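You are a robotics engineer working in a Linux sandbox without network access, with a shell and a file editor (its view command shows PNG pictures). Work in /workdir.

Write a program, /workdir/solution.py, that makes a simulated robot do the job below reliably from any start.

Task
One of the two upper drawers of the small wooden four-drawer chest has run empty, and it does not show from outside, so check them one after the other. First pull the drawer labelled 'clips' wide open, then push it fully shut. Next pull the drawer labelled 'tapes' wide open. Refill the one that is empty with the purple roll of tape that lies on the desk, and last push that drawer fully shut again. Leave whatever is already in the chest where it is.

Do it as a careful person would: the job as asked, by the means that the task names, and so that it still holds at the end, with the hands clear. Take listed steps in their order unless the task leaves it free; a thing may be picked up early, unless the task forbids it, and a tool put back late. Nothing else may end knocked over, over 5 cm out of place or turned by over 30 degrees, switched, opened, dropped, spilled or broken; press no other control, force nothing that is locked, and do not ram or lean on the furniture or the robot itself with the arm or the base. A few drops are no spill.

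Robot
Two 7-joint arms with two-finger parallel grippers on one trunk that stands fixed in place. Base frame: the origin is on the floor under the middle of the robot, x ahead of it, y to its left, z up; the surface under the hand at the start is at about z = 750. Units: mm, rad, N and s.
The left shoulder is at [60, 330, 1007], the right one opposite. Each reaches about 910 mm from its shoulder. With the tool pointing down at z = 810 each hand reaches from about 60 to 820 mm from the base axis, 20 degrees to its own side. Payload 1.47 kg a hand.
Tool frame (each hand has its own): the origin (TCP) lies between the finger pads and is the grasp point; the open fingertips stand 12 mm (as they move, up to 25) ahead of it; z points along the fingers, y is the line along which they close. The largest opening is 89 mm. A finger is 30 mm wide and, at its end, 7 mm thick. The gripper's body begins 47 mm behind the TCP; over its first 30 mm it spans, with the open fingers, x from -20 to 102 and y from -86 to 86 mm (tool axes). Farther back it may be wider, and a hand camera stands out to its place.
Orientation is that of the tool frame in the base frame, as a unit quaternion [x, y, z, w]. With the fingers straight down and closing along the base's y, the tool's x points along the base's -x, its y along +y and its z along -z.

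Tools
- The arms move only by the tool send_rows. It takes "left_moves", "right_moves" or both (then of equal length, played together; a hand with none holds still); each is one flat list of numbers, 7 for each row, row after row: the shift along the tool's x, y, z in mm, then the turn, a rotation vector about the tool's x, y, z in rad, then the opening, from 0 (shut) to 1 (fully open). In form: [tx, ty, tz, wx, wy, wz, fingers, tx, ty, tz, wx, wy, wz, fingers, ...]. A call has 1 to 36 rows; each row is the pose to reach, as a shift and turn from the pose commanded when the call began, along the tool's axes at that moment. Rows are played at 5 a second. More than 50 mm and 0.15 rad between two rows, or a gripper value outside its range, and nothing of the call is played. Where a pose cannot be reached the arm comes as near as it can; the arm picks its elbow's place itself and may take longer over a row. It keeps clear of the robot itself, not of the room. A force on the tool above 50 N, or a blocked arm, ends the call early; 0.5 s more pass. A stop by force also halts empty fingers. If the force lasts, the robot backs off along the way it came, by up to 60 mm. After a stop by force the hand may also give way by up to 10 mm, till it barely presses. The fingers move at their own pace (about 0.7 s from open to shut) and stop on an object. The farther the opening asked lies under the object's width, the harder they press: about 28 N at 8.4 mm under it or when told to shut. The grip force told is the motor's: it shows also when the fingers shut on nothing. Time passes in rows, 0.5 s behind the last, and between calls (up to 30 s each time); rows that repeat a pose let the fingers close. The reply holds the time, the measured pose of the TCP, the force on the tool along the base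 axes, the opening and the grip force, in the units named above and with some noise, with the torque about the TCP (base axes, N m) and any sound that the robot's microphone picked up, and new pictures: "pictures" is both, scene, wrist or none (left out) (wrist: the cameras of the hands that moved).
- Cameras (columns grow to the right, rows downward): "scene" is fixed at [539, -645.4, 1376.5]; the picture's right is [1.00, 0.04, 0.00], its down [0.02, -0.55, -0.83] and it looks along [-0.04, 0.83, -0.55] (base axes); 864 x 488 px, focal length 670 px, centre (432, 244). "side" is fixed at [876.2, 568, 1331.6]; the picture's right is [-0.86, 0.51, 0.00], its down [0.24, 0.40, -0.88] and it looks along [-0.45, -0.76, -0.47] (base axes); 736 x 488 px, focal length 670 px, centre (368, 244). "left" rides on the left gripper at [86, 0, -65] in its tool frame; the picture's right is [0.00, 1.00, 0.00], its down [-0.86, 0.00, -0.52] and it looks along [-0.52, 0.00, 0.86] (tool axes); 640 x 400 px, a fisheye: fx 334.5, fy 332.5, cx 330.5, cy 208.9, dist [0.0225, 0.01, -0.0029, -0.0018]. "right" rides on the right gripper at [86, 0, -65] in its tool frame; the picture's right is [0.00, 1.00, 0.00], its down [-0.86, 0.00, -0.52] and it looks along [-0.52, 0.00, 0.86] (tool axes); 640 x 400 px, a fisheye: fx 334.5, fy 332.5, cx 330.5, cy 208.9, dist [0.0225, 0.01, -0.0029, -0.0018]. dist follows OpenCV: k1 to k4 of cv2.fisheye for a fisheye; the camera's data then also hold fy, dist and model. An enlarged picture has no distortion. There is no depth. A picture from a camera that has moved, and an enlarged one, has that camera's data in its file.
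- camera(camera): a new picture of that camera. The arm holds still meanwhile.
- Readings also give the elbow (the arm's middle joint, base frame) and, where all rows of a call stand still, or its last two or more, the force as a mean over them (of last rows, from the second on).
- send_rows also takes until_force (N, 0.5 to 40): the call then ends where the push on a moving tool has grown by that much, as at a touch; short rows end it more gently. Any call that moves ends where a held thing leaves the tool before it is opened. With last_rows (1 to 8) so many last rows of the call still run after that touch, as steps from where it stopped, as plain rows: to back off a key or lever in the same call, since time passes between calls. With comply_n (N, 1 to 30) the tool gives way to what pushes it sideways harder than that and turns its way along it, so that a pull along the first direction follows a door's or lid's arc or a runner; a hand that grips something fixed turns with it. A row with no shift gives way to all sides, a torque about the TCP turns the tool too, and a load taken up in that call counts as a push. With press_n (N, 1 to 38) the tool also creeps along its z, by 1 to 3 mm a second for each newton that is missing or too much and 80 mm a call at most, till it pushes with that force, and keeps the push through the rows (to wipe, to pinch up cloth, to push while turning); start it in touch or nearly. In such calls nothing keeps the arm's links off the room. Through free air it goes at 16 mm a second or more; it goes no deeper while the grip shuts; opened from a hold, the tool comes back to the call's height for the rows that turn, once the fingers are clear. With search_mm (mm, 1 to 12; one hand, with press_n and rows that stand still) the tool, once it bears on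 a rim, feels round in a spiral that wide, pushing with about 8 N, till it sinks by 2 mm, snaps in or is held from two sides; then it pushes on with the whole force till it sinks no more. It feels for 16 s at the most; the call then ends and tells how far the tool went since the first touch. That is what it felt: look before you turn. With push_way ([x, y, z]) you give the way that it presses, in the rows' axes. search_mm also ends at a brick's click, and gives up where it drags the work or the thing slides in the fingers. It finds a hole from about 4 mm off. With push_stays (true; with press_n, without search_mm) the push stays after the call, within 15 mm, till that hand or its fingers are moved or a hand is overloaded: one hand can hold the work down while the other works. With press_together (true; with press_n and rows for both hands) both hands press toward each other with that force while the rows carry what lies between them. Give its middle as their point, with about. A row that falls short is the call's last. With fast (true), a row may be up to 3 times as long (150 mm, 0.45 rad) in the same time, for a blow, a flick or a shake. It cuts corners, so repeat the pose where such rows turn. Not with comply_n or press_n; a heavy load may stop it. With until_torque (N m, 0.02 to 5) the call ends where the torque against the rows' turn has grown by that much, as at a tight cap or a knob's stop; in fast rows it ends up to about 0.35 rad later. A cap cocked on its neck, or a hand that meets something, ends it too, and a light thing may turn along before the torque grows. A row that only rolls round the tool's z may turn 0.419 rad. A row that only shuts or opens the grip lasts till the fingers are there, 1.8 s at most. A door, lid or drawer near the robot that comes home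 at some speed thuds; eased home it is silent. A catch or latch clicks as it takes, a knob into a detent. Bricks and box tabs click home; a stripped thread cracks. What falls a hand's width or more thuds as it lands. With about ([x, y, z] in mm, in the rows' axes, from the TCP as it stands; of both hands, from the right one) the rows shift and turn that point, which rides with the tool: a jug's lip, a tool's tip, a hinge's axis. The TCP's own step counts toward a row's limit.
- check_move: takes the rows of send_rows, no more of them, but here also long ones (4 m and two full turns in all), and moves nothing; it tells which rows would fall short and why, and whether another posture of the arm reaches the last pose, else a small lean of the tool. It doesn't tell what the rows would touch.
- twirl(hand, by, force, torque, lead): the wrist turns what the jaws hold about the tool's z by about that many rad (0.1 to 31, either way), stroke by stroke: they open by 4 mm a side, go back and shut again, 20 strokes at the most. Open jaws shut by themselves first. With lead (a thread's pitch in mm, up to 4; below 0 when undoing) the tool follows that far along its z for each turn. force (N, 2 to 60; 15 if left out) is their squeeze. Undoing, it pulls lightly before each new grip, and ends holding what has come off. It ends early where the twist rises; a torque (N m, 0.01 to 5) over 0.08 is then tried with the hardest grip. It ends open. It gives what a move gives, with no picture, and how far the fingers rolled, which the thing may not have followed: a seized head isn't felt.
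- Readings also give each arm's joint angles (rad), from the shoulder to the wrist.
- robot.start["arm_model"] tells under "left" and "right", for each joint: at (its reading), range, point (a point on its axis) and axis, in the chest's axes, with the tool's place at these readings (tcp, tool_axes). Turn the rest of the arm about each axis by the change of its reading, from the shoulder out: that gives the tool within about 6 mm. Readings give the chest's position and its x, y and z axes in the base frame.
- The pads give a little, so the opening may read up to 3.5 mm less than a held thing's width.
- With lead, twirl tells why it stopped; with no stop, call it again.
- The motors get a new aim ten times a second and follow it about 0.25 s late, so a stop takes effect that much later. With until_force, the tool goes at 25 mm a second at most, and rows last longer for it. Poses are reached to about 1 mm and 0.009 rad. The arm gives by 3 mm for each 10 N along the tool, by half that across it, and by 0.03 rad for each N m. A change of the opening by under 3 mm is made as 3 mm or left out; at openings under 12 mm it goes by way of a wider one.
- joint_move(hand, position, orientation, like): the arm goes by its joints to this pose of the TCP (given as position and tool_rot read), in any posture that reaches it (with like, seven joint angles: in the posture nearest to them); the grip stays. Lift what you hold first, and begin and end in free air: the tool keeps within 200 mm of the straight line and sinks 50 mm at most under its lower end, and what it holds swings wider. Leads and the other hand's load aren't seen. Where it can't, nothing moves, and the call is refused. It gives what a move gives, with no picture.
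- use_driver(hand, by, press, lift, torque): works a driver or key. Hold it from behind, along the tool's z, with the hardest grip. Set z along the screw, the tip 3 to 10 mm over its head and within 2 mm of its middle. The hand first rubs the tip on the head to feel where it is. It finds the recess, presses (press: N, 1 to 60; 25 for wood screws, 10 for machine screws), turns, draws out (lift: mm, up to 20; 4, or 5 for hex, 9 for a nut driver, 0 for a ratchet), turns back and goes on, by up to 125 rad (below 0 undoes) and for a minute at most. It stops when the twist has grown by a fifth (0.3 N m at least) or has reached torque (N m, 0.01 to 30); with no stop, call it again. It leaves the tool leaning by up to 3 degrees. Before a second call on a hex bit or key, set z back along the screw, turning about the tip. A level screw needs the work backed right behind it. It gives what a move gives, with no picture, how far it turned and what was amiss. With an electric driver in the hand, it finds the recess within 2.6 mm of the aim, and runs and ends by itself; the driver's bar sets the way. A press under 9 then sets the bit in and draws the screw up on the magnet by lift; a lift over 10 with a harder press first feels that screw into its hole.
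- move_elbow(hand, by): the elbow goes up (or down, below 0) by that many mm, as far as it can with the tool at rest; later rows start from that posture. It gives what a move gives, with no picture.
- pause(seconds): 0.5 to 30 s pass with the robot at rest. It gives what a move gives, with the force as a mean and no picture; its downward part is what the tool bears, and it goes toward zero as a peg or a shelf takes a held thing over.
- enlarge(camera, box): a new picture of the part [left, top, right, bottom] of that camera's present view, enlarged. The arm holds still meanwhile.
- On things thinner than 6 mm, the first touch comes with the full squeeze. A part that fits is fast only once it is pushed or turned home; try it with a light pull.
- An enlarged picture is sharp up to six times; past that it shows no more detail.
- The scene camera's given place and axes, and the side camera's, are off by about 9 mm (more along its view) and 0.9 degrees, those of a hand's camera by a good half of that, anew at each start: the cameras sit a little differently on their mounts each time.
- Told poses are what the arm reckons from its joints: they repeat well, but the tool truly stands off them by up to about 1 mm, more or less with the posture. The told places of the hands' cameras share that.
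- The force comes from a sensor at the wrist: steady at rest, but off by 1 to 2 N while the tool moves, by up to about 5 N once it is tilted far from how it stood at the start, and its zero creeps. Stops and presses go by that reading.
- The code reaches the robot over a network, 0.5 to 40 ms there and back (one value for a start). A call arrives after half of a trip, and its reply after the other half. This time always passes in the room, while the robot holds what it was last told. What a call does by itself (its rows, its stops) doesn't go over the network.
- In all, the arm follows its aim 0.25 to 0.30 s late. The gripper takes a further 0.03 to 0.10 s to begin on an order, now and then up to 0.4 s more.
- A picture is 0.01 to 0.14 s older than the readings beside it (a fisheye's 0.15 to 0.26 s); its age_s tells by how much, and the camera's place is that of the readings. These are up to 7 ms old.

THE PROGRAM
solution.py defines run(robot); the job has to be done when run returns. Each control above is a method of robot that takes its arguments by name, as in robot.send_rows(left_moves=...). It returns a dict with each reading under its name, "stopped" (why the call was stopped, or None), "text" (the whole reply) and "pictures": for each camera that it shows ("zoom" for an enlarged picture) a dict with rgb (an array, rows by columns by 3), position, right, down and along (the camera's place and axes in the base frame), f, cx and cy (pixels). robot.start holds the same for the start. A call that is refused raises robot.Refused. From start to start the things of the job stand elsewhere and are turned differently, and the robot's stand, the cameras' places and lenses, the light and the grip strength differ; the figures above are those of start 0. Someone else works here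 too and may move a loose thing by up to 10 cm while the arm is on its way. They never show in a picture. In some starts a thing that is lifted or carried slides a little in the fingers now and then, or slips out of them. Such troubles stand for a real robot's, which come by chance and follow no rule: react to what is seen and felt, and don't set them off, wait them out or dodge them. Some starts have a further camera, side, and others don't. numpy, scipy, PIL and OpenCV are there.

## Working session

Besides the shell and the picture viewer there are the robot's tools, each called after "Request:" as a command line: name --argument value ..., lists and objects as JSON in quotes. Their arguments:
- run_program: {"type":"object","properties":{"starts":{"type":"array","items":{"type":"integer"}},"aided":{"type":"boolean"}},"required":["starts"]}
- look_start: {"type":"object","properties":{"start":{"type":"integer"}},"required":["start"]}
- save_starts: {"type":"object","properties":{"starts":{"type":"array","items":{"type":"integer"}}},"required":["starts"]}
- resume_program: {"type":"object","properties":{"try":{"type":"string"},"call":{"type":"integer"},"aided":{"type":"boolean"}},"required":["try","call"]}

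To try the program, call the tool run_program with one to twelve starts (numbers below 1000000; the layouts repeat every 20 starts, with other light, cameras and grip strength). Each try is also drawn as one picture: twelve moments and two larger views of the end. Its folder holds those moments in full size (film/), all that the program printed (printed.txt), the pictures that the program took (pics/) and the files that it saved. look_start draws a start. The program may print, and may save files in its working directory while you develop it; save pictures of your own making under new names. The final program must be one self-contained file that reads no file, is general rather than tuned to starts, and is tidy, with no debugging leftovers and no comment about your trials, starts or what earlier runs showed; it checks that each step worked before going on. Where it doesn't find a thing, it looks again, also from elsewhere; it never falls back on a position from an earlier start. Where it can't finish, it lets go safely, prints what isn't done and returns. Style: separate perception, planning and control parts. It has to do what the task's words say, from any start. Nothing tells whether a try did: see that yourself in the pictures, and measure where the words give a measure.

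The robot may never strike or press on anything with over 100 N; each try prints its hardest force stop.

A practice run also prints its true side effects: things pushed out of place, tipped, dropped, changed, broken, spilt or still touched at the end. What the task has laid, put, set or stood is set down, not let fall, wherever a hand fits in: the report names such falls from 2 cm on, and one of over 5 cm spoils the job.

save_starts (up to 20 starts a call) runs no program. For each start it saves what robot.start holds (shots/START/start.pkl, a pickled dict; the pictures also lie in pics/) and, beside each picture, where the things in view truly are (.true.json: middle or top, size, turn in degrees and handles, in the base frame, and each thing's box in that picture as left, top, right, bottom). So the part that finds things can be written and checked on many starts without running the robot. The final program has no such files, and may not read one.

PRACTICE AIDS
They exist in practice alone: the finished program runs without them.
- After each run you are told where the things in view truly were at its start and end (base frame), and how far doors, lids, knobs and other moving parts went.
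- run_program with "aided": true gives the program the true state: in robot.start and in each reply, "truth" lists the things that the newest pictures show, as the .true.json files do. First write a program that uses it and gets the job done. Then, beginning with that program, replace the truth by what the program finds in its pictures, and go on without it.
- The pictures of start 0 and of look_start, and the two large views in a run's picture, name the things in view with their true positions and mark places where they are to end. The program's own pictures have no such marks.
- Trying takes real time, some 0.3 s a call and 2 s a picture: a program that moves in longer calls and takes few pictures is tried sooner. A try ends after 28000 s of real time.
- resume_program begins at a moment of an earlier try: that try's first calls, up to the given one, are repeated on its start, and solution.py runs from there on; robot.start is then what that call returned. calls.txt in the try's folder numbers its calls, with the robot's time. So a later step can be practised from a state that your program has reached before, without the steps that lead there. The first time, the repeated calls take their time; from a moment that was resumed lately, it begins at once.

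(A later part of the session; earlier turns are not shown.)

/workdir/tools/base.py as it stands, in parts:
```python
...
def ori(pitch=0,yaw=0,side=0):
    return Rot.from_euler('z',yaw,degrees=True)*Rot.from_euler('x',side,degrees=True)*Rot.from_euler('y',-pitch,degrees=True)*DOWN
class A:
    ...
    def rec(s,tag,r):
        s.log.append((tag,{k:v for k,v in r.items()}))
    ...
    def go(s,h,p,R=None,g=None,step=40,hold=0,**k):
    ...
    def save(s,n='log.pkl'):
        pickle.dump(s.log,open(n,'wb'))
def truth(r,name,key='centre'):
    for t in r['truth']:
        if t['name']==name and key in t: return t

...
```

View /workdir/view/a.jpg

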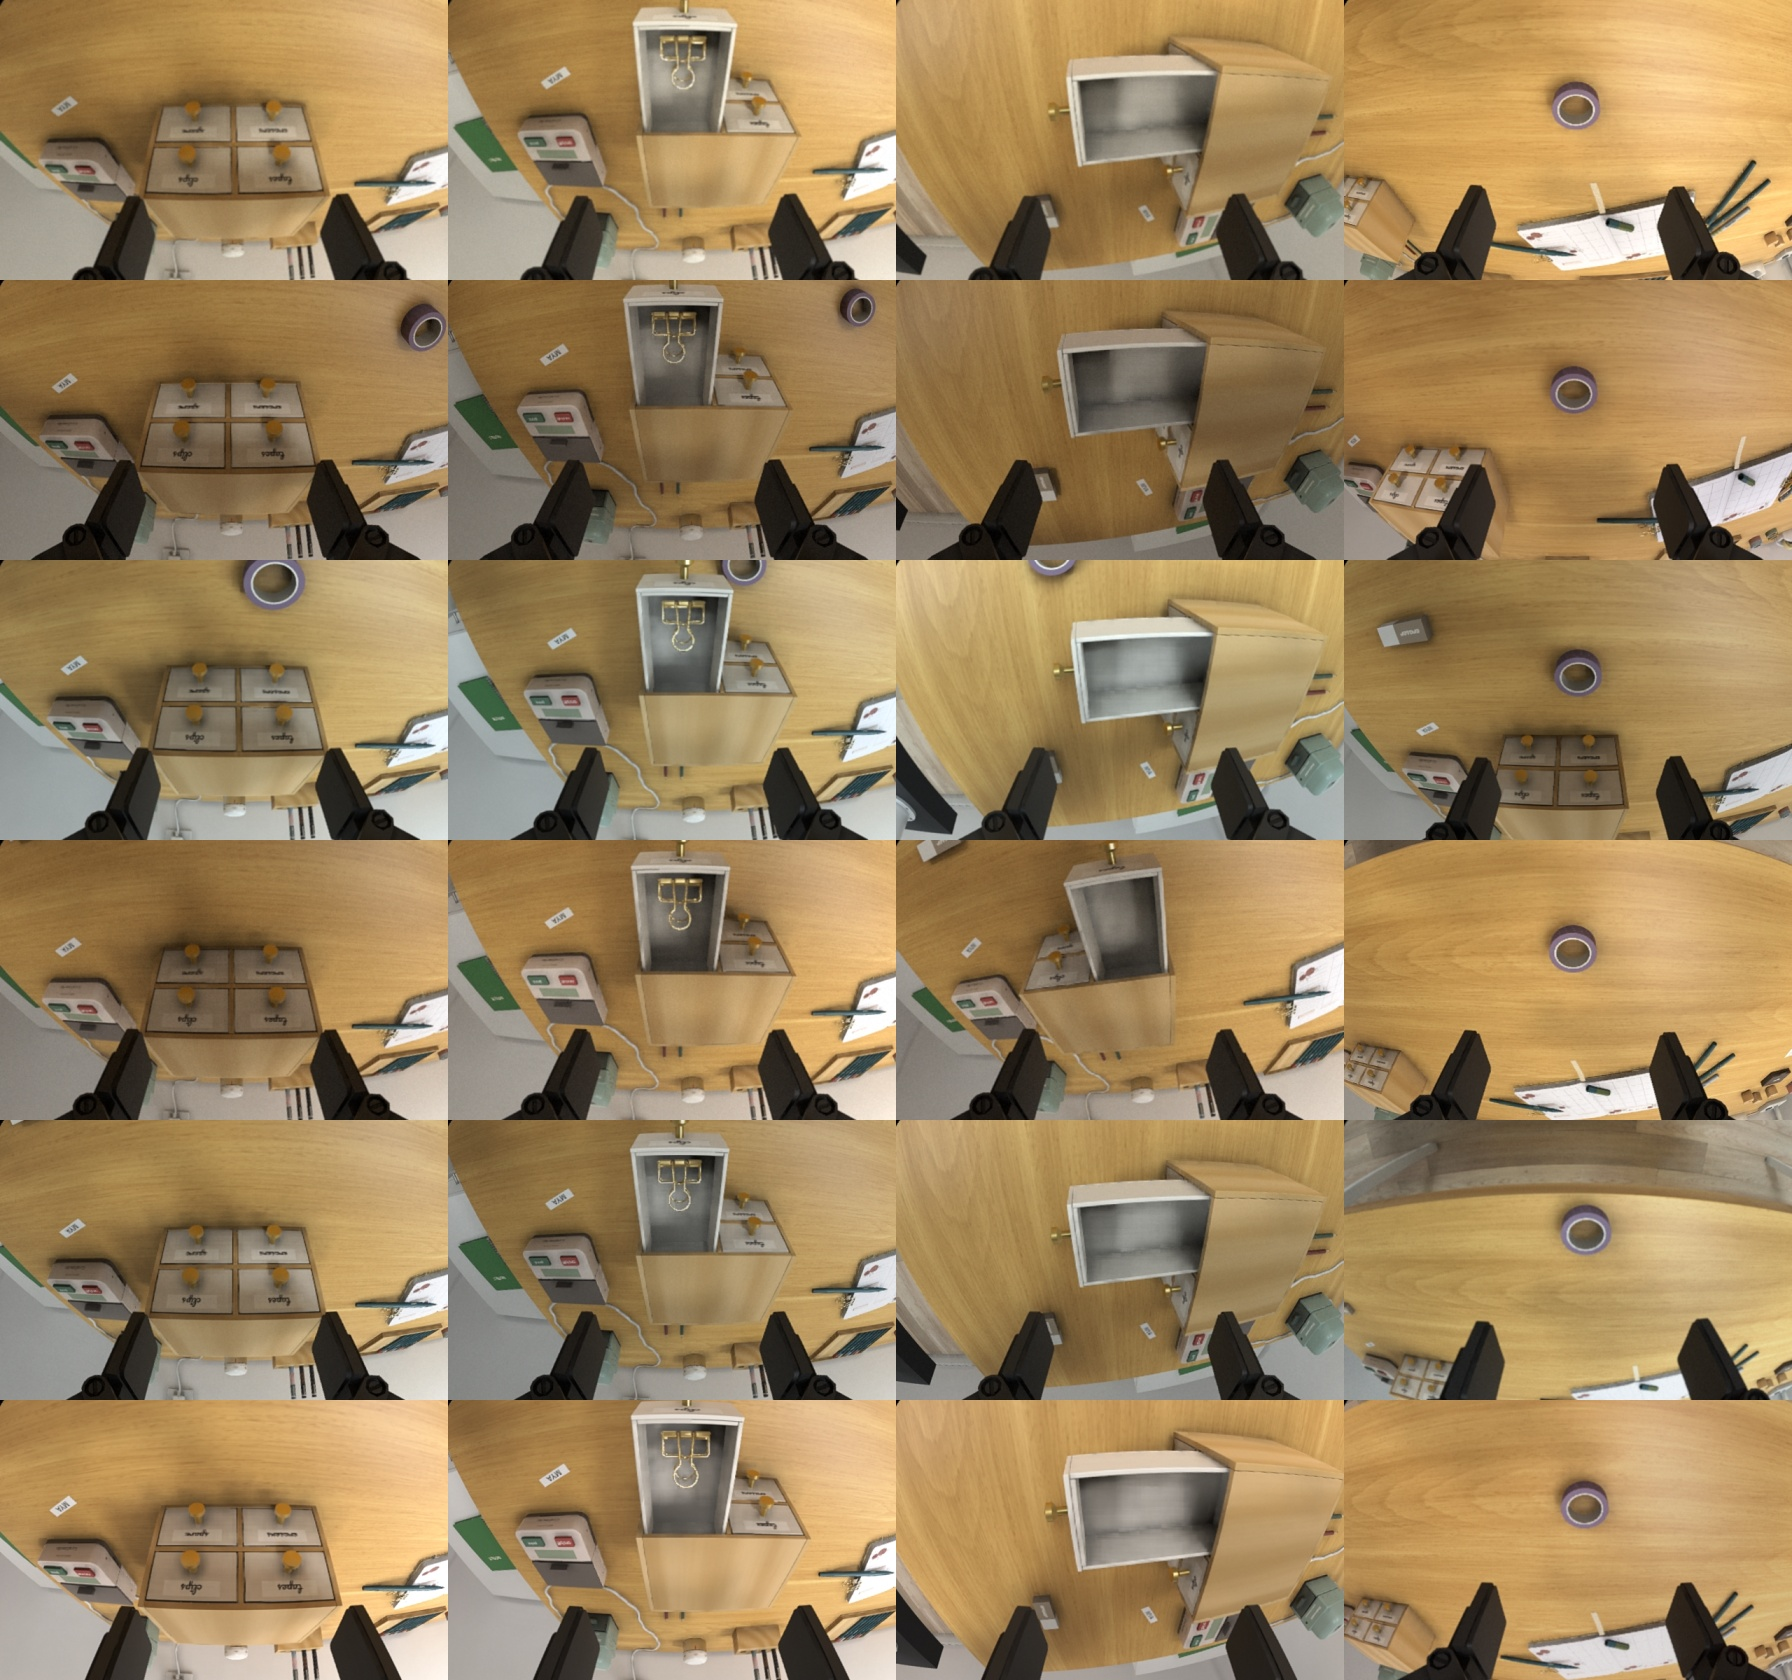

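```bash
cd /workdir; cat > tools/cam.py <<'E'
import numpy as np, cv2, pickle
from scipy.spatial.transform import Rotation
class View:
    def __init__(s,pic,mount=None,off=0.5):
        s.rgb=pic['rgb']; s.pic=pic
        A=np.array([pic['right'],pic['down'],pic['along']],float).T
        s.axes=Rotation.from_matrix(A).as_matrix(); s.position=np.array(pic['position'],float)
        if mount is not None:
            s.position=s.position+s.axes@mount[:3]; s.axes=s.axes@Rotation.from_rotvec(mount[3:]).as_matrix()
        s.f=np.array([pic['f'],pic.get('fy',pic['f'])]); s.c=np.array([pic['cx'],pic['cy']])-off
        s.dist=pic.get('dist') if pic.get('model')=='fisheye' else None
    def project(s,P):
        q=(np.asarray(P,float)-s.position)@s.axes
        if s.dist is None: return q[...,:2]/q[...,2:]*s.f+s.c
        r=np.hypot(q[...,0],q[...,1])+1e-9; t=np.arctan2(r,q[...,2]); t2=t*t; k=s.dist
        d=t*(1+t2*(k[0]+t2*(k[1]+t2*(k[2]+t2*k[3]))))
        return q[...,:2]*(d/r)[...,None]*s.f+s.c
def sample(im,uv,interp=cv2.INTER_LINEAR):
    uv=np.asarray(uv,np.float32); sh=uv.shape[:-1]
    m=uv.reshape(-1,sh[-1],2) if uv.ndim>2 else uv[None]
    o=cv2.remap(im,m,None,interp,borderMode=cv2.BORDER_REPLICATE)
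    return o.reshape(sh+im.shape[2:])
def logs(run): return pickle.load(open(f'runs/{run}/log.pkl','rb'))
def pic(r): return list(r['pictures'].values())[0]
def tr(r,name):
    for t in r['truth']:
        if t['name']==name and 'centre' in t: return t
E
python3 - <<'E'
import sys; sys.path.insert(0,'tools')
from cam import *
L=logs('005_start9'); r=[r for t,r in L if t=='frontz'][0]
v=View(pic(r)); ys=np.arange(85,-85,-0.2); zs=np.arange(865,735,-0.2)
Y,Z=np.meshgrid(ys,zs); P=np.stack([0*Y+651,Y-105,Z],-1)
a=sample(v.rgb,v.project(P),cv2.INTER_CUBIC)[:,:,::-1]
f=a.astype(float)+4; c=np.log((f[...,2]+f[...,1])/2/f[...,0]); b=cv2.cvtColor(np.clip(c*200,0,255).astype(np.uint8),cv2.COLOR_GRAY2BGR)
r=[r for t,r in L if t=='front'][0]; v=View(pic(r))
a2=sample(v.rgb,v.project(P),cv2.INTER_CUBIC)[:,:,::-1]
f=a2.astype(float)+4; c=np.log((f[...,2]+f[...,1])/2/f[...,0]); b2=cv2.cvtColor(np.clip(c*200,0,255).astype(np.uint8),cv2.COLOR_GRAY2BGR)
cv2.imwrite('view/a.jpg',np.vstack([np.hstack([a,b]),np.hstack([a2,b2])]))
E
```

```text
(no output)
```

View /workdir/view/a.jpg

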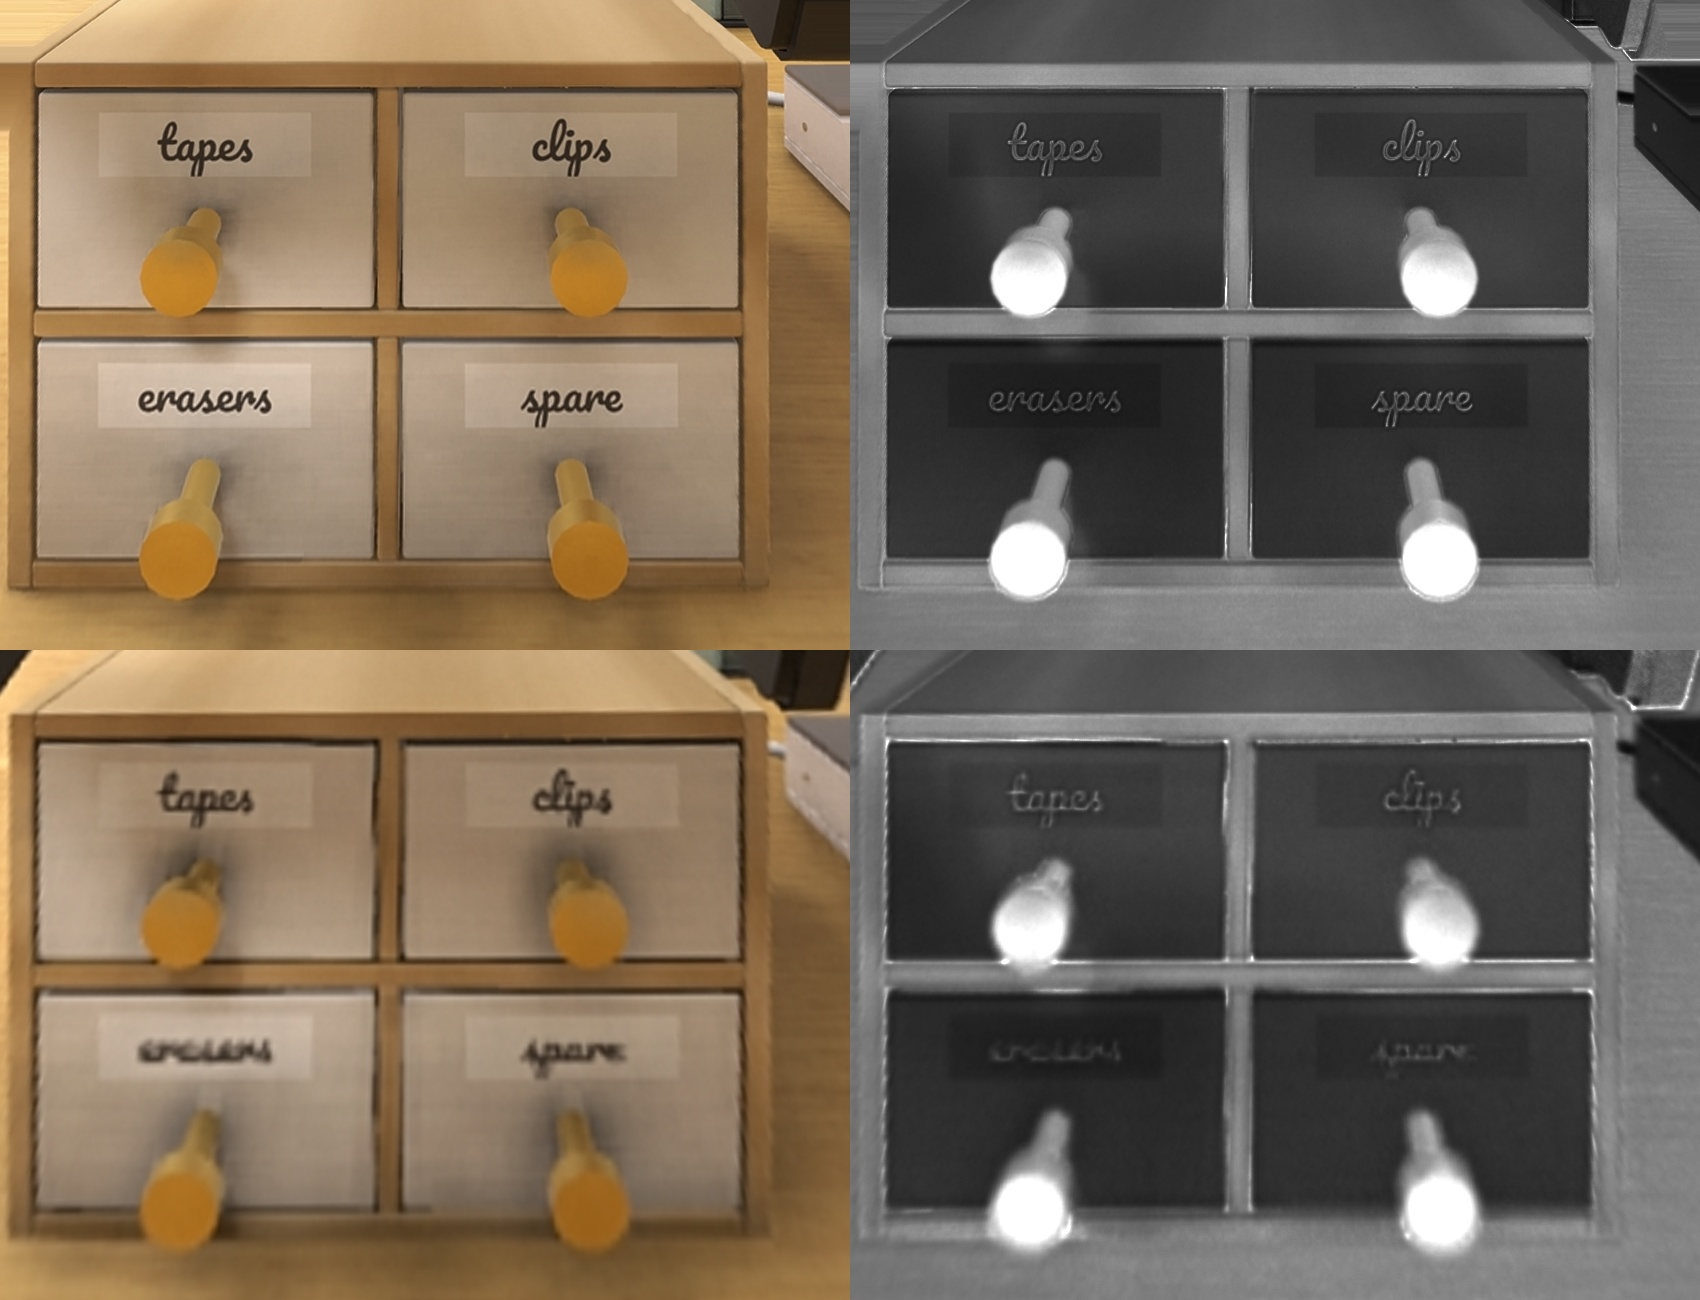

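```bash
cd /workdir; cat > tools/calib.py <<'E'
import sys; sys.path.insert(0,'tools')
from cam import *
from scipy.optimize import least_squares
from scipy.ndimage import gaussian_filter1d
def chroma(rgb):
    f=rgb.astype(np.float32)+20; return np.log((f[...,0]+f[...,1])/2/f[...,2])
def model(g):
    # g: y_in,y_out,z0,z1,z2,z3
    P=[];N=[]
    for sg in (-1,1):
        for zl,zh in ((g[2],g[3]),(g[4],g[5])):
            for t in np.linspace(0.08,0.92,12):
                y=sg*(g[0]+t*(g[1]-g[0]))
                if abs(t-0.5)>0.3: P.append([0,y,zl]);N.append([0,0,-1])
                P.append([0,y,zh]);N.append([0,0,1])
            for t in np.linspace(0.1,0.9,9):
                z=zl+t*(zh-zl)
                P.append([0,sg*g[0],z]);N.append([0,-sg,0]);P.append([0,sg*g[1],z]);N.append([0,sg,0])
    return np.array(P,float),np.array(N,float)
def search(v,ch,P,N,rng):
    uv=v.project(P); T=np.cross(N,[1,0,0]); t=v.project(P+T*0.5)-uv; n=np.stack([-t[:,1],t[:,0]],1); n/=np.linalg.norm(n,axis=1)[:,None]
    n*=np.sign(((v.project(P+N*0.5)-uv)*n).sum(1))[:,None]
    s=np.arange(-rng-2,rng+2.01,0.25)
    pr=sample(ch,uv[:,None]+s[None,:,None]*n[:,None])
    g=gaussian_filter1d(pr,3,axis=1,order=1)*4
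    g[:,np.abs(s)>rng]=-1
    i=g.argmax(1); w=g.max(1)
    lum=sample(v.rgb.astype(np.float32).mean(2),uv[:,None]+np.array([-3,3])[None,:,None]*n[:,None]).min(1)
    return uv+s[i][:,None]*n,n,(w>0.03)&(lum>45)
G0=np.array([2,67,4.8,47.3,51.8,94.3])
def load(run):
    L=logs(run); out={'left':[],'right':[]}
    k=(np.array(tr(L[0][1],"'clips' drawer")['handles'][0])+tr(L[0][1],"'tapes' drawer")['handles'][0])/2
    org=np.array([k[0]+13,np.round((k[1]+105)/50)*50-105,750])
    seen=False
    for t,r in L:
        if t=='cal' or (t=='front' and not seen):
            seen|=t=='front'
            h=list(r['pictures'])[0]; out[h].append(r)
    return org,out
def calib(org,rs,g=G0):
    P,N=model(g); m=np.zeros(6)
    # coarse: per view shift search
    obs=[]
    for r in rs:
        v=View(pic(r)); ch=chroma(v.rgb); a=v.project(P+org+N*2); b=v.project(P+org-N*2)
        best=max(((sample(ch,a+[dx,dy])-sample(ch,b+[dx,dy])).mean(),dx,dy) for dx in range(-20,21) for dy in range(-20,21))
        obs.append(v.project(P+org)+best[1:])
    m=least_squares(lambda m:np.concatenate([(View(pic(r),m).project(P+org)-o).ravel() for r,o in zip(rs,obs)]+[m[:3]/1,m[3:]/0.002]),m,x_scale=[1,1,1,.003,.003,.003]).x
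    for rng in (5,4,3,2,2):
        obs=[search(View(pic(r),m),chroma(pic(r)['rgb']),P+org,N,rng) for r in rs]
        f=lambda m:np.concatenate([((View(pic(r),m).project(P+org)-o)*n).sum(1)[ok] for r,(o,n,ok) in zip(rs,obs)])
        m=least_squares(f,m,loss='soft_l1',f_scale=0.5,x_scale=[1,1,1,.003,.003,.003]).x
    return m,obs,np.median(np.abs(f(m)))
if __name__=='__main__':
    M={};D=[]
    for s in (18,16,3,12,7,9):
        org,out=load(f'005_start{s}')
        for h in out:
            m,obs,e=calib(org,out[h]); M[s,h]=m; D.append((org,out[h],obs))
            print(s,h,m[:3].round(1),np.degrees(m[3:]).round(2),round(e,2))
    def f(x):
        P,N=model(x[:6]); R=[]
        for i,(org,rs,obs) in enumerate(D):
            for r,(o,n,ok) in zip(rs,obs): R.append(((View(pic(r),x[6+6*i:12+6*i]).project(P+org)-o)*n).sum(1)[ok])
        return np.concatenate(R+[[(x[2]+x[5]-99)*100]])
    x=least_squares(f,np.concatenate([G0]+list(M.values())),loss='soft_l1',f_scale=0.5,x_scale='jac').x
    print(x[:6].round(2),np.median(np.abs(f(x))))
    for i,k in enumerate(M): M[k]=x[6+6*i:12+6*i]; print(k,M[k][:3].round(1),np.degrees(M[k][3:]).round(2))
    pickle.dump(M,open('tools/mounts.pkl','wb'))
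E
python3 tools/calib.py
```

```text
18 left [-2.8  6.5 -5.5] [ 0.39  0.45 -0.42] 0.51
18 right [3.2 7.  0.2] [ 1.06 -0.62  0.47] 0.79
16 left [ -4.1   0.6 -12. ] [-0.25  1.13  0.12] 0.52
16 right [-0.8  8.4 -8.3] [ 0.44  1.04 -0.13] 0.52
3 left [  1.   -6.1 -11. ] [-1.16 -0.78  0.5 ] 0.51
3 right [  4.1   5.5 -10.6] [ 0.64 -1.44 -0.16] 0.72
12 left [ -9.3   2.2 -11.5] [ 0.14  2.46 -0.19] 0.75
12 right [ -1.1   4.4 -10.1] [ 0.76  0.37 -0.33] 0.73
7 left [-5.4  2.9  4.7] [ 1.59 -0.53 -0.03] 0.5
7 right [ -3.2   1.5 -12.1] [ 0.19 -0.12 -0.11] 0.51
9 left [ -5.1   5.9 -10.8] [ 0.56 -0.5  -0.22] 0.78
9 right [-5.3  0.5  9.6] [ 0.11 -0.36 -0.1 ] 0.75
[ 2.47 67.29  4.13 47.23 52.97 94.87] 0.5330999122266169
(18, 'left') [-2.8  6.9 -7. ] [ 0.45  0.43 -0.46]
(18, 'right') [ 3.2  7.2 -1.5] [ 1.06 -0.61  0.45]
(16, 'left') [ -4.3   1.1 -13.5] [-0.16  1.17  0.11]
(16, 'right') [-0.8  8.7 -9.7] [ 0.45  1.05 -0.14]
(3, 'left') [  1.2  -5.8 -12.5] [-1.11 -0.82  0.46]
(3, 'right') [  4.    5.8 -12.3] [ 0.66 -1.42 -0.18]
(12, 'left') [ -9.5   2.5 -13.3] [ 0.18  2.48 -0.27]
(12, 'right') [ -1.2   5.  -11.4] [ 0.85  0.4  -0.32]
(7, 'left') [-5.7  3.7  3.4] [ 1.71 -0.48 -0.02]
(7, 'right') [ -3.1   1.9 -13.6] [ 0.25 -0.15 -0.12]
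(9, 'left') [ -5.3   6.8 -12.4] [ 0.69 -0.47 -0.28]
(9, 'right') [-5.7  0.7  8.2] [ 0.11 -0.27 -0.1 ]
```

```bash
cd /workdir; python3 - <<'E'
import sys; sys.path.insert(0,'tools')
from calib import *
g=np.array([2.47,67.29,4.13,47.23,52.97,94.87])
for s,h in ((9,'right'),(3,'right'),(12,'left')):
    org,out=load(f'005_start{s}'); m,obs,e=calib(org,out[h],g); P,N=model(g)
    for r,(o,n,ok) in zip(out[h],obs):
        res=((View(pic(r),m).project(P+org)-o)*n).sum(1)
        # own pnp
        f=lambda m:((View(pic(r),m).project(P+org)-o)*n).sum(1)[ok]
        m2=least_squares(f,m,loss='soft_l1',f_scale=0.5,x_scale=[1,1,1,.003,.003,.003]).x
        print(s,h,ok.sum(),'joint',np.median(np.abs(res[ok])).round(2),'own',np.median(np.abs(f(m2))).round(2),(m2-m)[:3].round(1),np.degrees(m2-m)[3:].round(2),'by N',[np.median(res[ok&(N@d>0.5)]).round(2) for d in np.array([[0,1,0],[0,-1,0],[0,0,1],[0,0,-1]])])
r=out[h][1]; v=View(pic(r),m); o,n,ok=obs[1]
im=cv2.resize(v.rgb[:,:,::-1],None,fx=5,fy=5,interpolation=cv2.INTER_CUBIC)
for a,b,k in zip(v.project(P+org),o,ok):
    cv2.circle(im,tuple(((a+.5)*5).astype(int)),2,(0,255,0),-1)
    if k: cv2.circle(im,tuple(((b+.5)*5).astype(int)),2,(0,0,255),-1)
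cv2.imwrite('view/a.jpg',im[600:1500,900:2400])
E
```

```text
9 right 136 joint 0.48 own 0.29 [-2.3 -0.3 -1.6] [-0.06  0.37 -0.16] by N [np.float64(0.01), np.float64(0.48), np.float64(0.0), np.float64(-0.26)]
9 right 134 joint 0.5 own 0.26 [-1.8  0.1 -0.6] [-0.12  0.49 -0.09] by N [np.float64(0.25), np.float64(-0.01), np.float64(0.99), np.float64(-0.38)]
9 right 90 joint 2.0 own 0.1 [-0.7  1.   1.4] [0.52 0.53 0.12] by N [np.float64(1.75), np.float64(-2.01), np.float64(-2.0), np.float64(1.99)]
9 right 136 joint 0.26 own 0.27 [-0.9 -0.1 -0.3] [-0.03  0.2  -0.  ] by N [np.float64(-0.24), np.float64(0.5), np.float64(0.24), np.float64(0.75)]
3 right 136 joint 0.25 own 0.16 [-9.9 -2.2 -1.3] [-0.41  1.66 -0.13] by N [np.float64(-0.5), np.float64(0.38), np.float64(-0.24), np.float64(-0.25)]
3 right 133 joint 1.02 own 0.2 [-8.7  0.5 -1.6] [-0.12  1.98 -0.24] by N [np.float64(-1.05), np.float64(0.27), np.float64(1.02), np.float64(-1.13)]
3 right 136 joint 0.97 own 0.22 [-5.9 -3.9 -0.8] [-0.88  1.56 -0.29] by N [np.float64(1.46), np.float64(-0.71), np.float64(-0.96), np.float64(0.22)]
3 right 66 joint 0.46 own 0.23 [-11.1   3.9   1.8] [ 1.13  2.19 -0.07] by N [np.float64(nan), np.float64(2.02), np.float64(0.03), np.float64(0.71)]
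12 left 136 joint 0.39 own 0.21 [13.5 -1.2  2.8] [-0.18 -2.29 -0.1 ] by N [np.float64(0.31), np.float64(-0.61), np.float64(-0.04), np.float64(-0.29)]
12 left 136 joint 0.95 own 0.3 [ 8.7 -0.1  3. ] [-0.05 -2.23  0.09] by N [np.float64(-0.5), np.float64(1.67), np.float64(-0.1), np.float64(0.19)]
12 left 72 joint 0.76 own 0.48 [-3.6  2.6  4.6] [ 0.6   1.32 -0.18] by N [np.float64(1.63), np.float64(nan), np.float64(-0.07), np.float64(0.42)]
numpy/_core/fromnumeric.py:3860: RuntimeWarning: Mean of empty slice.
  return _methods._mean(a, axis=axis, dtype=dtype,
numpy/_core/_methods.py:144: RuntimeWarning: invalid value encountered in scalar divide
  ret = ret.dtype.type(ret / rcount)
```

View /workdir/view/a.jpg

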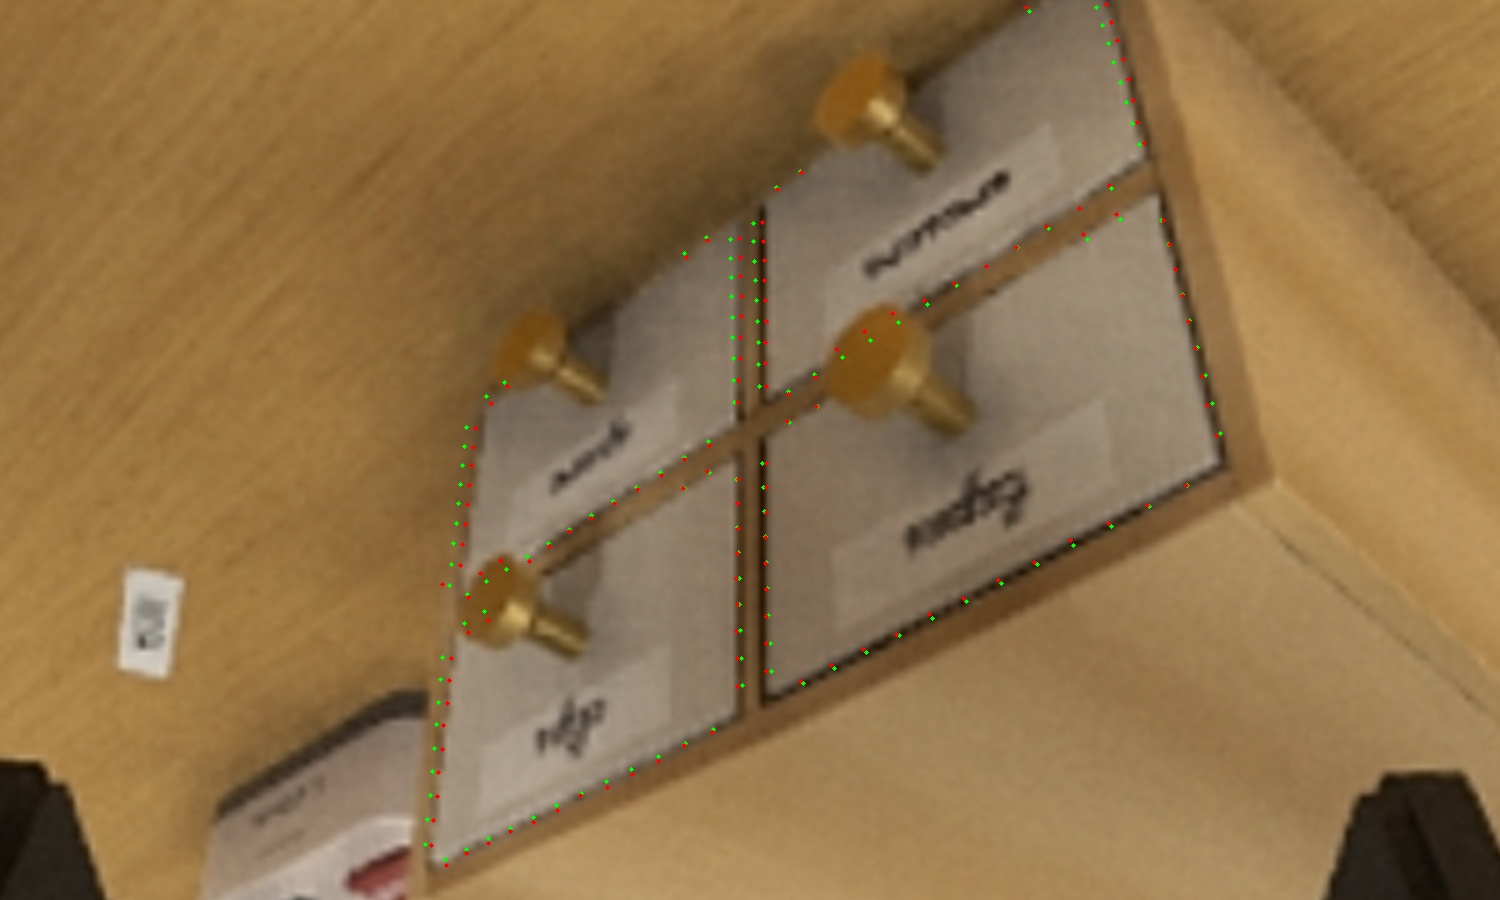

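```bash
cd /workdir; python3 - <<'E' 2>&1 | grep -v Warn
import sys; sys.path.insert(0,'tools')
from calib import *
g=np.array([2.3,67.1,4.5,47.2,52.5,94.6])
P,N=model(g)
for s in (18,16,3,12,7,9):
  org,out=load(f'005_start{s}')
  for h in out:
    rs=out[h]; obs=[]
    for r in rs:
        m,o,e=calib(org,[r],g); obs.append(o[0])
    f=lambda x:np.concatenate([((View(pic(r),x[:6]).project(P+org+x[6:])-o)*n).sum(1)[ok] for r,(o,n,ok) in zip(rs,obs)])
    x=least_squares(f,np.zeros(9),loss='soft_l1',f_scale=0.5,x_scale='jac').x
    print(s,h,x[:3].round(1),np.degrees(x[3:6]).round(2),x[6:].round(1),np.median(np.abs(f(x))).round(2),[round(pic(r)['age_s'],2) for r in rs])
E
cat tools/base.py > solution.py; cat >> solution.py <<'E'
def campose(cam,R):
    return np.array(cam)-R.apply([86,0,-65])
def run(robot):
    a=A(robot); a.rec('start',robot.start)
    k1=np.array(truth(robot.start,"'clips' drawer")['handles'][0]); k2=np.array(truth(robot.start,"'tapes' drawer")['handles'][0])
    m=(k1+k2)/2
    def look(h,dist,elev,yaw,tag,side=0):
        R=ori(90-elev-31,yaw,side)
        c=m+[13,0,-18]-R.apply([-0.52,0,0.86])*dist
        a.go(h,campose(c,R),R,g=1,hold=1); a.pic(h,'early'); robot.pause(seconds=0.5); a.pic(h,'mid'); robot.pause(seconds=1.5); a.pic(h,tag)
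    look('right',300,45,0,'cal');look('right',220,40,-30,'cal');look('right',220,50,15,'cal');look('right',190,36,0,'front')
    a.save()
    print('\n'*2000)
E
```

```text
18 left [ -1.9 -11.1   3.1] [-0.37  0.63 -0.47] [ -0.9   2.5 -17.3] 0.34 [0.22, 0.21, 0.22]
18 right [-8.1 -8.   3.1] [0.52 0.82 0.12] [ -4.4  -3.6 -13.2] 0.56 [0.23, 0.21, 0.21, 0.23]
16 left [ -6.   25.  -25.9] [0.91 0.83 0.16] [ 0.  -3.9 24. ] 0.38 [0.2, 0.19, 0.18]
16 right [ 0.7  9.3 -9. ] [ 0.45  1.05 -0.09] [0.4 1.5 0.7] 0.44 [0.16, 0.15, 0.18, 0.18]
3 left [ -3.1  20.7 -20.4] [0.01 0.23 0.41] [ 6.4 -0.3 22.4] 0.46 [0.19, 0.19, 0.2]
3 right [ -0.3   0.  -11.7] [ 0.5   0.13 -0.34] [-2.3  4.6 -4.6] 0.51 [0.22, 0.23, 0.23, 0.21]
12 left [ -1.9  16.4 -12.6] [ 0.35  0.92 -0.39] [ 5.3 -3.3 12.4] 0.49 [0.2, 0.2, 0.21]
12 right [-2.   3.1 -6.6] [ 0.57  0.53 -0.33] [ 2.7 -0.1 -3.3] 0.34 [0.22, 0.23, 0.21, 0.22]
7 left [ -4.6 -14.1  14.9] [ 0.8  -0.44  0.03] [  0.6   1.1 -18. ] 0.38 [0.2, 0.19, 0.2]
7 right [-2.9 -5.1 -8.9] [ 0.09 -0.04 -0.14] [-1.7  0.8 -7. ] 0.39 [0.26, 0.25, 0.24, 0.24]
9 left [-3.2  2.1 -3. ] [ 0.26 -1.28 -0.16] [ 2.6 -3.8 -6.7] 0.45 [0.24, 0.22, 0.24]
9 right [-2.8 -2.8 11.7] [-0.28 -0.34 -0.09] [ 1.9  2.4 -3.9] 0.62 [0.21, 0.22, 0.21, 0.21]
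```

Request:
run_program --starts '[9]' --aided true

```text
start 9: the program ran to its end; ended at 19 s after 24 calls; force stops 0; side effects: none; picture: runs/006_start9/film.png
truly, at the start (base frame, mm): 'clips' drawer middle [701.0, -140.0, 817.0], slid to 0.0 (shut 0.0, open 90.0); 'tapes' drawer middle [701.0, -71.0, 817.0], slid to 0.0 (shut 0.0, open 90.0); plum washi tape middle [448.0, 284.0, 758.0], turned 52.0 degrees; 'tapes' drawer top [709.0, -71.0, 805.0], turned -90.0 degrees; eraser middle [500.0, -250.0, 756.0], turned -90.0 degrees; misspelt label middle [645.0, -290.0, 750.0], turned -66.0 degrees; small drawer chest middle [711.0, -105.0, 799.0], turned -90.0 degrees; 'spare' drawer middle [701.0, -140.0, 770.0], slid to 0.0 (shut 0.0, open 90.0); label printer's power key middle [716.0, -284.0, 788.0], slid to -0.0 (shut 0.0, open 2.0); 'erasers' drawer middle [701.0, -71.0, 770.0], slid to 0.0 (shut 0.0, open 90.0); print key middle [716.0, -332.0, 788.0], slid to -0.0 (shut 0.0, open 2.0); label printer middle [760.0, -310.0, 768.0], turned -90.0 degrees
truly, at the end (base frame, mm): 'clips' drawer middle [701.0, -140.0, 817.0], slid to 0.0 (shut 0.0, open 90.0); 'tapes' drawer middle [701.0, -71.0, 817.0], slid to 0.0 (shut 0.0, open 90.0); plum washi tape middle [448.0, 284.0, 758.0], turned 52.0 degrees; 'tapes' drawer top [709.0, -71.0, 805.0], turned -90.0 degrees; small drawer chest middle [711.0, -105.0, 799.0], turned -90.0 degrees; 'spare' drawer middle [701.0, -140.0, 770.0], slid to 0.0 (shut 0.0, open 90.0); 'erasers' drawer middle [701.0, -71.0, 770.0], slid to 0.0 (shut 0.0, open 90.0); eraser middle [500.0, -250.0, 756.0], turned -90.0 degrees; misspelt label middle [645.0, -290.0, 750.0], turned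 -66.0 degrees; label printer's power key middle [716.0, -284.0, 788.0], slid to -0.0 (shut 0.0, open 2.0); print key middle [716.0, -332.0, 788.0], slid to -0.0 (shut 0.0, open 2.0); label printer middle [760.0, -310.0, 768.0], turned -90.0 degrees; cassette flap middle [790.0, -310.0, 785.0], turned to -0.0 degrees (shut 0.0, open 110.0); HB pencil middle [916.0, -135.0, 754.0], turned -90.0 degrees; 2B pencil middle [916.0, -168.0, 754.0], turned -92.0 degrees; sage brush pen middle [818.0, 196.0, 767.0], turned 13.0 degrees
truly, parts that move: 'clips' drawer slides from 0 (shut) to 90 (open) mm: 0 at the start, 0 to 0 on the way, 0 at the end; 'tapes' drawer slides from 0 (shut) to 90 (open) mm: 0 at the start, 0 to 0 on the way, 0 at the end; 'spare' drawer slides from 0 (shut) to 90 (open) mm: 0 at the start, 0 to 0 on the way, 0 at the end; label printer's power key slides from 0 (shut) to 2 (open) mm: -0 at the start, -0 to -0 on the way, -0 at the end; 'erasers' drawer slides from 0 (shut) to 90 (open) mm: 0 at the start, 0 to 0 on the way, 0 at the end; print key slides from 0 (shut) to 2 (open) mm: -0 at the start, -0 to -0 on the way, -0 at the end; cassette flap turns from 0 (shut) to 110 (open) degrees: -0 at the start, -0 to -0 on the way, -0 at the end
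go [ 536.4 -105.5  970.3] err [0.2 0.  0.1] 0.003 F [0.3, 0.6, 0.1] w 88.8 0.0 None t 1.8
go [592.7 -71.9 908.2] err [ 0.3  0.1 -0.1] 0.005 F [0.0, 0.5, 0.0] w 88.8 0.0 None t 6.6
go [ 605.1 -117.8  918.2] err [ 0.5 -0.9 -0. ] 0.008 F [0.2, 0.7, -0.1] w 88.8 0.1 None t 11.8
go [ 600.8 -105.5  885.6] err [ 0.2 -0.6  0. ] 0.005 F [0.0, 0.4, 0.0] w 88.8 0.0 None t 16.1
```

```bash
cd /workdir; python3 - <<'E' 2>&1 | grep -v Warn
import sys; sys.path.insert(0,'tools')
from calib import *
L=logs('006_start9')[1:]
for i in range(0,12,3):
    ref=pic(L[i+2][1]); G=lambda p:cv2.cvtColor(p['rgb'],cv2.COLOR_RGB2GRAY)[130:280,230:430].astype(np.float32)
    for j in (0,1):
        p=pic(L[i+j][1]); w=np.eye(2,3,dtype=np.float32)
        cv2.findTransformECC(G(ref),G(p),w,cv2.MOTION_TRANSLATION)
        X=np.array([651,-105,800.])
        print(L[i+j][0],'image shift',w[:,2].round(2),'predicted',(View(p).project(X)-View(ref).project(X)).round(2),L[i+j][1]['time'])
g=np.array([2.3,67.1,4.5,47.2,52.5,94.6])
org,out=load('006_start9'); m,o,e=calib(org,out['right'],g); print(m[:3].round(1),np.degrees(m[3:]).round(2),e)
E
```

```text
Traceback (most recent call last):
  File "<stdin>", line 10, in <module>
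KeyError: 'time'
```

```bash
cd /workdir; python3 - <<'E' 2>&1 | grep -v Warn
import sys; sys.path.insert(0,'tools')
from calib import *
L=logs('006_start9')[1:]
print(L[0][1].keys())
for i in range(0,12,3):
    ref=pic(L[i+2][1]); G=lambda p:cv2.cvtColor(p['rgb'],cv2.COLOR_RGB2GRAY)[130:280,230:430].astype(np.float32)
    for j in (0,1):
        p=pic(L[i+j][1]); w=np.eye(2,3,dtype=np.float32)
        cv2.findTransformECC(G(ref),G(p),w,cv2.MOTION_TRANSLATION)
        X=np.array([651,-105,800.])
        print(L[i+j][0],'image shift',w[:,2].round(2),'predicted',(View(p).project(X)-View(ref).project(X)).round(2))
g=np.array([2.3,67.1,4.5,47.2,52.5,94.6])
org,out=load('006_start9'); m,o,e=calib(org,out['right'],g); print(m[:3].round(1),np.degrees(m[3:]).round(2),e)
E
```

```text
dict_keys(['stopped', 'text', 'taken', 'truth', 'pictures'])
early image shift [2.55 0.11] predicted [0.21 0.03]
mid image shift [-0.01  0.01] predicted [-0.03  0.  ]
early image shift [ 1.44 -0.46] predicted [-0.14  0.22]
mid image shift [0.05 0.03] predicted [0.   0.03]
early image shift [-2.14 -0.81] predicted [ 1.53 -0.44]
mid image shift [ 0.06 -0.05] predicted [-0.03 -0.01]
early image shift [ 0.16 -0.04] predicted [ 0.12 -0.12]
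mid image shift [ 0.   -0.03] predicted [-0.01 -0.13]
[-6.6 -2.1  7.5] [-0.52  0.13 -0.09] 0.5006136696750498
```

```bash
cd /workdir; python3 - <<'E' 2>&1 | grep -v Warn
import sys; sys.path.insert(0,'tools')
from calib import *
g=np.array([2.3,67.1,4.5,47.2,52.5,94.6])
org,out=load('006_start9'); rs=out['right']; P,N=model(g)
obs=[]
for r in rs:
    m,o,e=calib(org,[r],g); obs.append(o[0]); print('own',m[:3].round(1),np.degrees(m[3:]).round(2),round(e,2), r['pictures']['right']['position'])
for free in (0,1):
    f=lambda x:np.concatenate([((View(pic(r),x[:6]).project(P+org+free*x[6:])-o)*n).sum(1)[ok] for r,(o,n,ok) in zip(rs,obs)])
    x=least_squares(f,np.zeros(9),loss='soft_l1',f_scale=0.5,x_scale='jac').x
    print(x[:3].round(1),np.degrees(x[3:6]).round(2),x[6:].round(1),np.median(np.abs(f(x))).round(2))
    for r,(o,n,ok) in zip(rs,obs):
        v=View(pic(r),x[:6])
        f2=lambda d:((v.project(P+org+free*x[6:]+d)-o)*n).sum(1)[ok]
        d=least_squares(f2,np.zeros(3),loss='soft_l1',f_scale=0.5).x; print('   shift',d.round(2),np.median(np.abs(f2(d))).round(2))
E
```

```text
own [-7.6 -0.8  7. ] [-0.29  0.29 -0.14] 0.22 [ 436.8 -104.3 1010.7]
own [-5.6 -0.3  8.1] [-0.04  0.15 -0.25] 0.27 [503.9 -19.9 939.8]
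own [-7.2 -2.6  7.8] [-0.56  0.21 -0.04] 0.25 [ 512.9 -142.2  967.2]
own [-7.   0.2  8.6] [ 0.19  0.14 -0.16] 0.27 [ 496.2 -105.5  910.2]
[-6.6 -2.1  7.5] [-0.53  0.12 -0.08] [0. 0. 0.] 0.47
   shift [ 0.46  0.1  -0.56] 0.18
   shift [-0.9  -0.66  0.26] 0.33
   shift [0.05 0.38 0.47] 0.28
   shift [-0.86  0.31  0.45] 0.32
[-6.1 -6.1  9. ] [-0.53  0.19 -0.11] [-1.8  0.9 -3.7] 0.35
   shift [ 0.57  0.09 -0.73] 0.19
   shift [ 0.2  -0.2  -0.11] 0.35
   shift [-0.32 -0.29  0.5 ] 0.28
   shift [-0.13  0.18  0.05] 0.31
```

```bash
cd /workdir; python3 - <<'E' 2>&1 | grep -v Warn
import sys; sys.path.insert(0,'tools')
from calib import *
L=logs('004_start0'); 
ims=[]
for s,cam in ((0,'right'),(3,'right'),(9,'left')):
    d=pickle.load(open(f'shots/{s}/start.pkl','rb')); v=View(d['pictures'][cam])
    R=Rotation.from_quat(d[cam+'_tool_rot']); p=np.array(d[cam+'_position'])
    print(R.inv().apply(v.position-p),R.inv().apply(v.axes.T).round(3).tolist())
    g=(255*(v.rgb/255.)**0.6).astype(np.uint8)
    im=cv2.resize(g[:,:,::-1],None,fx=4,fy=4,interpolation=cv2.INTER_CUBIC)
    for sg in(-1,1):
        def line(a,b):
            Q=np.linspace(a,b,12)*[1,sg,1]
            for u in v.project(p+R.apply(Q)): cv2.circle(im,tuple(((u+.5)*4).astype(int)),2,(0,255,0),-1)
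        line([-15,44.5,12],[15,44.5,12]);line([-15,44.5,12],[-15,44.5,-20]);line([15,44.5,12],[15,51.5,12]);line([15,51.5,12],[15,51.5,-10])
    ims.append(im[1000:,350:2300])
cv2.imwrite('view/a.jpg',np.vstack(ims))
E
```

```text
[ 87.1  -0.1 -63.4] [[0.0, 1.0, -0.001], [-0.856, -0.0, -0.518], [-0.518, 0.001, 0.856]]
[ 86.9  -0.6 -63.4] [[-0.001, 1.0, 0.0], [-0.857, -0.0, -0.516], [-0.516, -0.001, 0.857]]
[ 84.8         -0.87139813 -64.3018714 ] [[0.0, 1.0, 0.002], [-0.856, 0.001, -0.517], [-0.517, -0.002, 0.856]]
```

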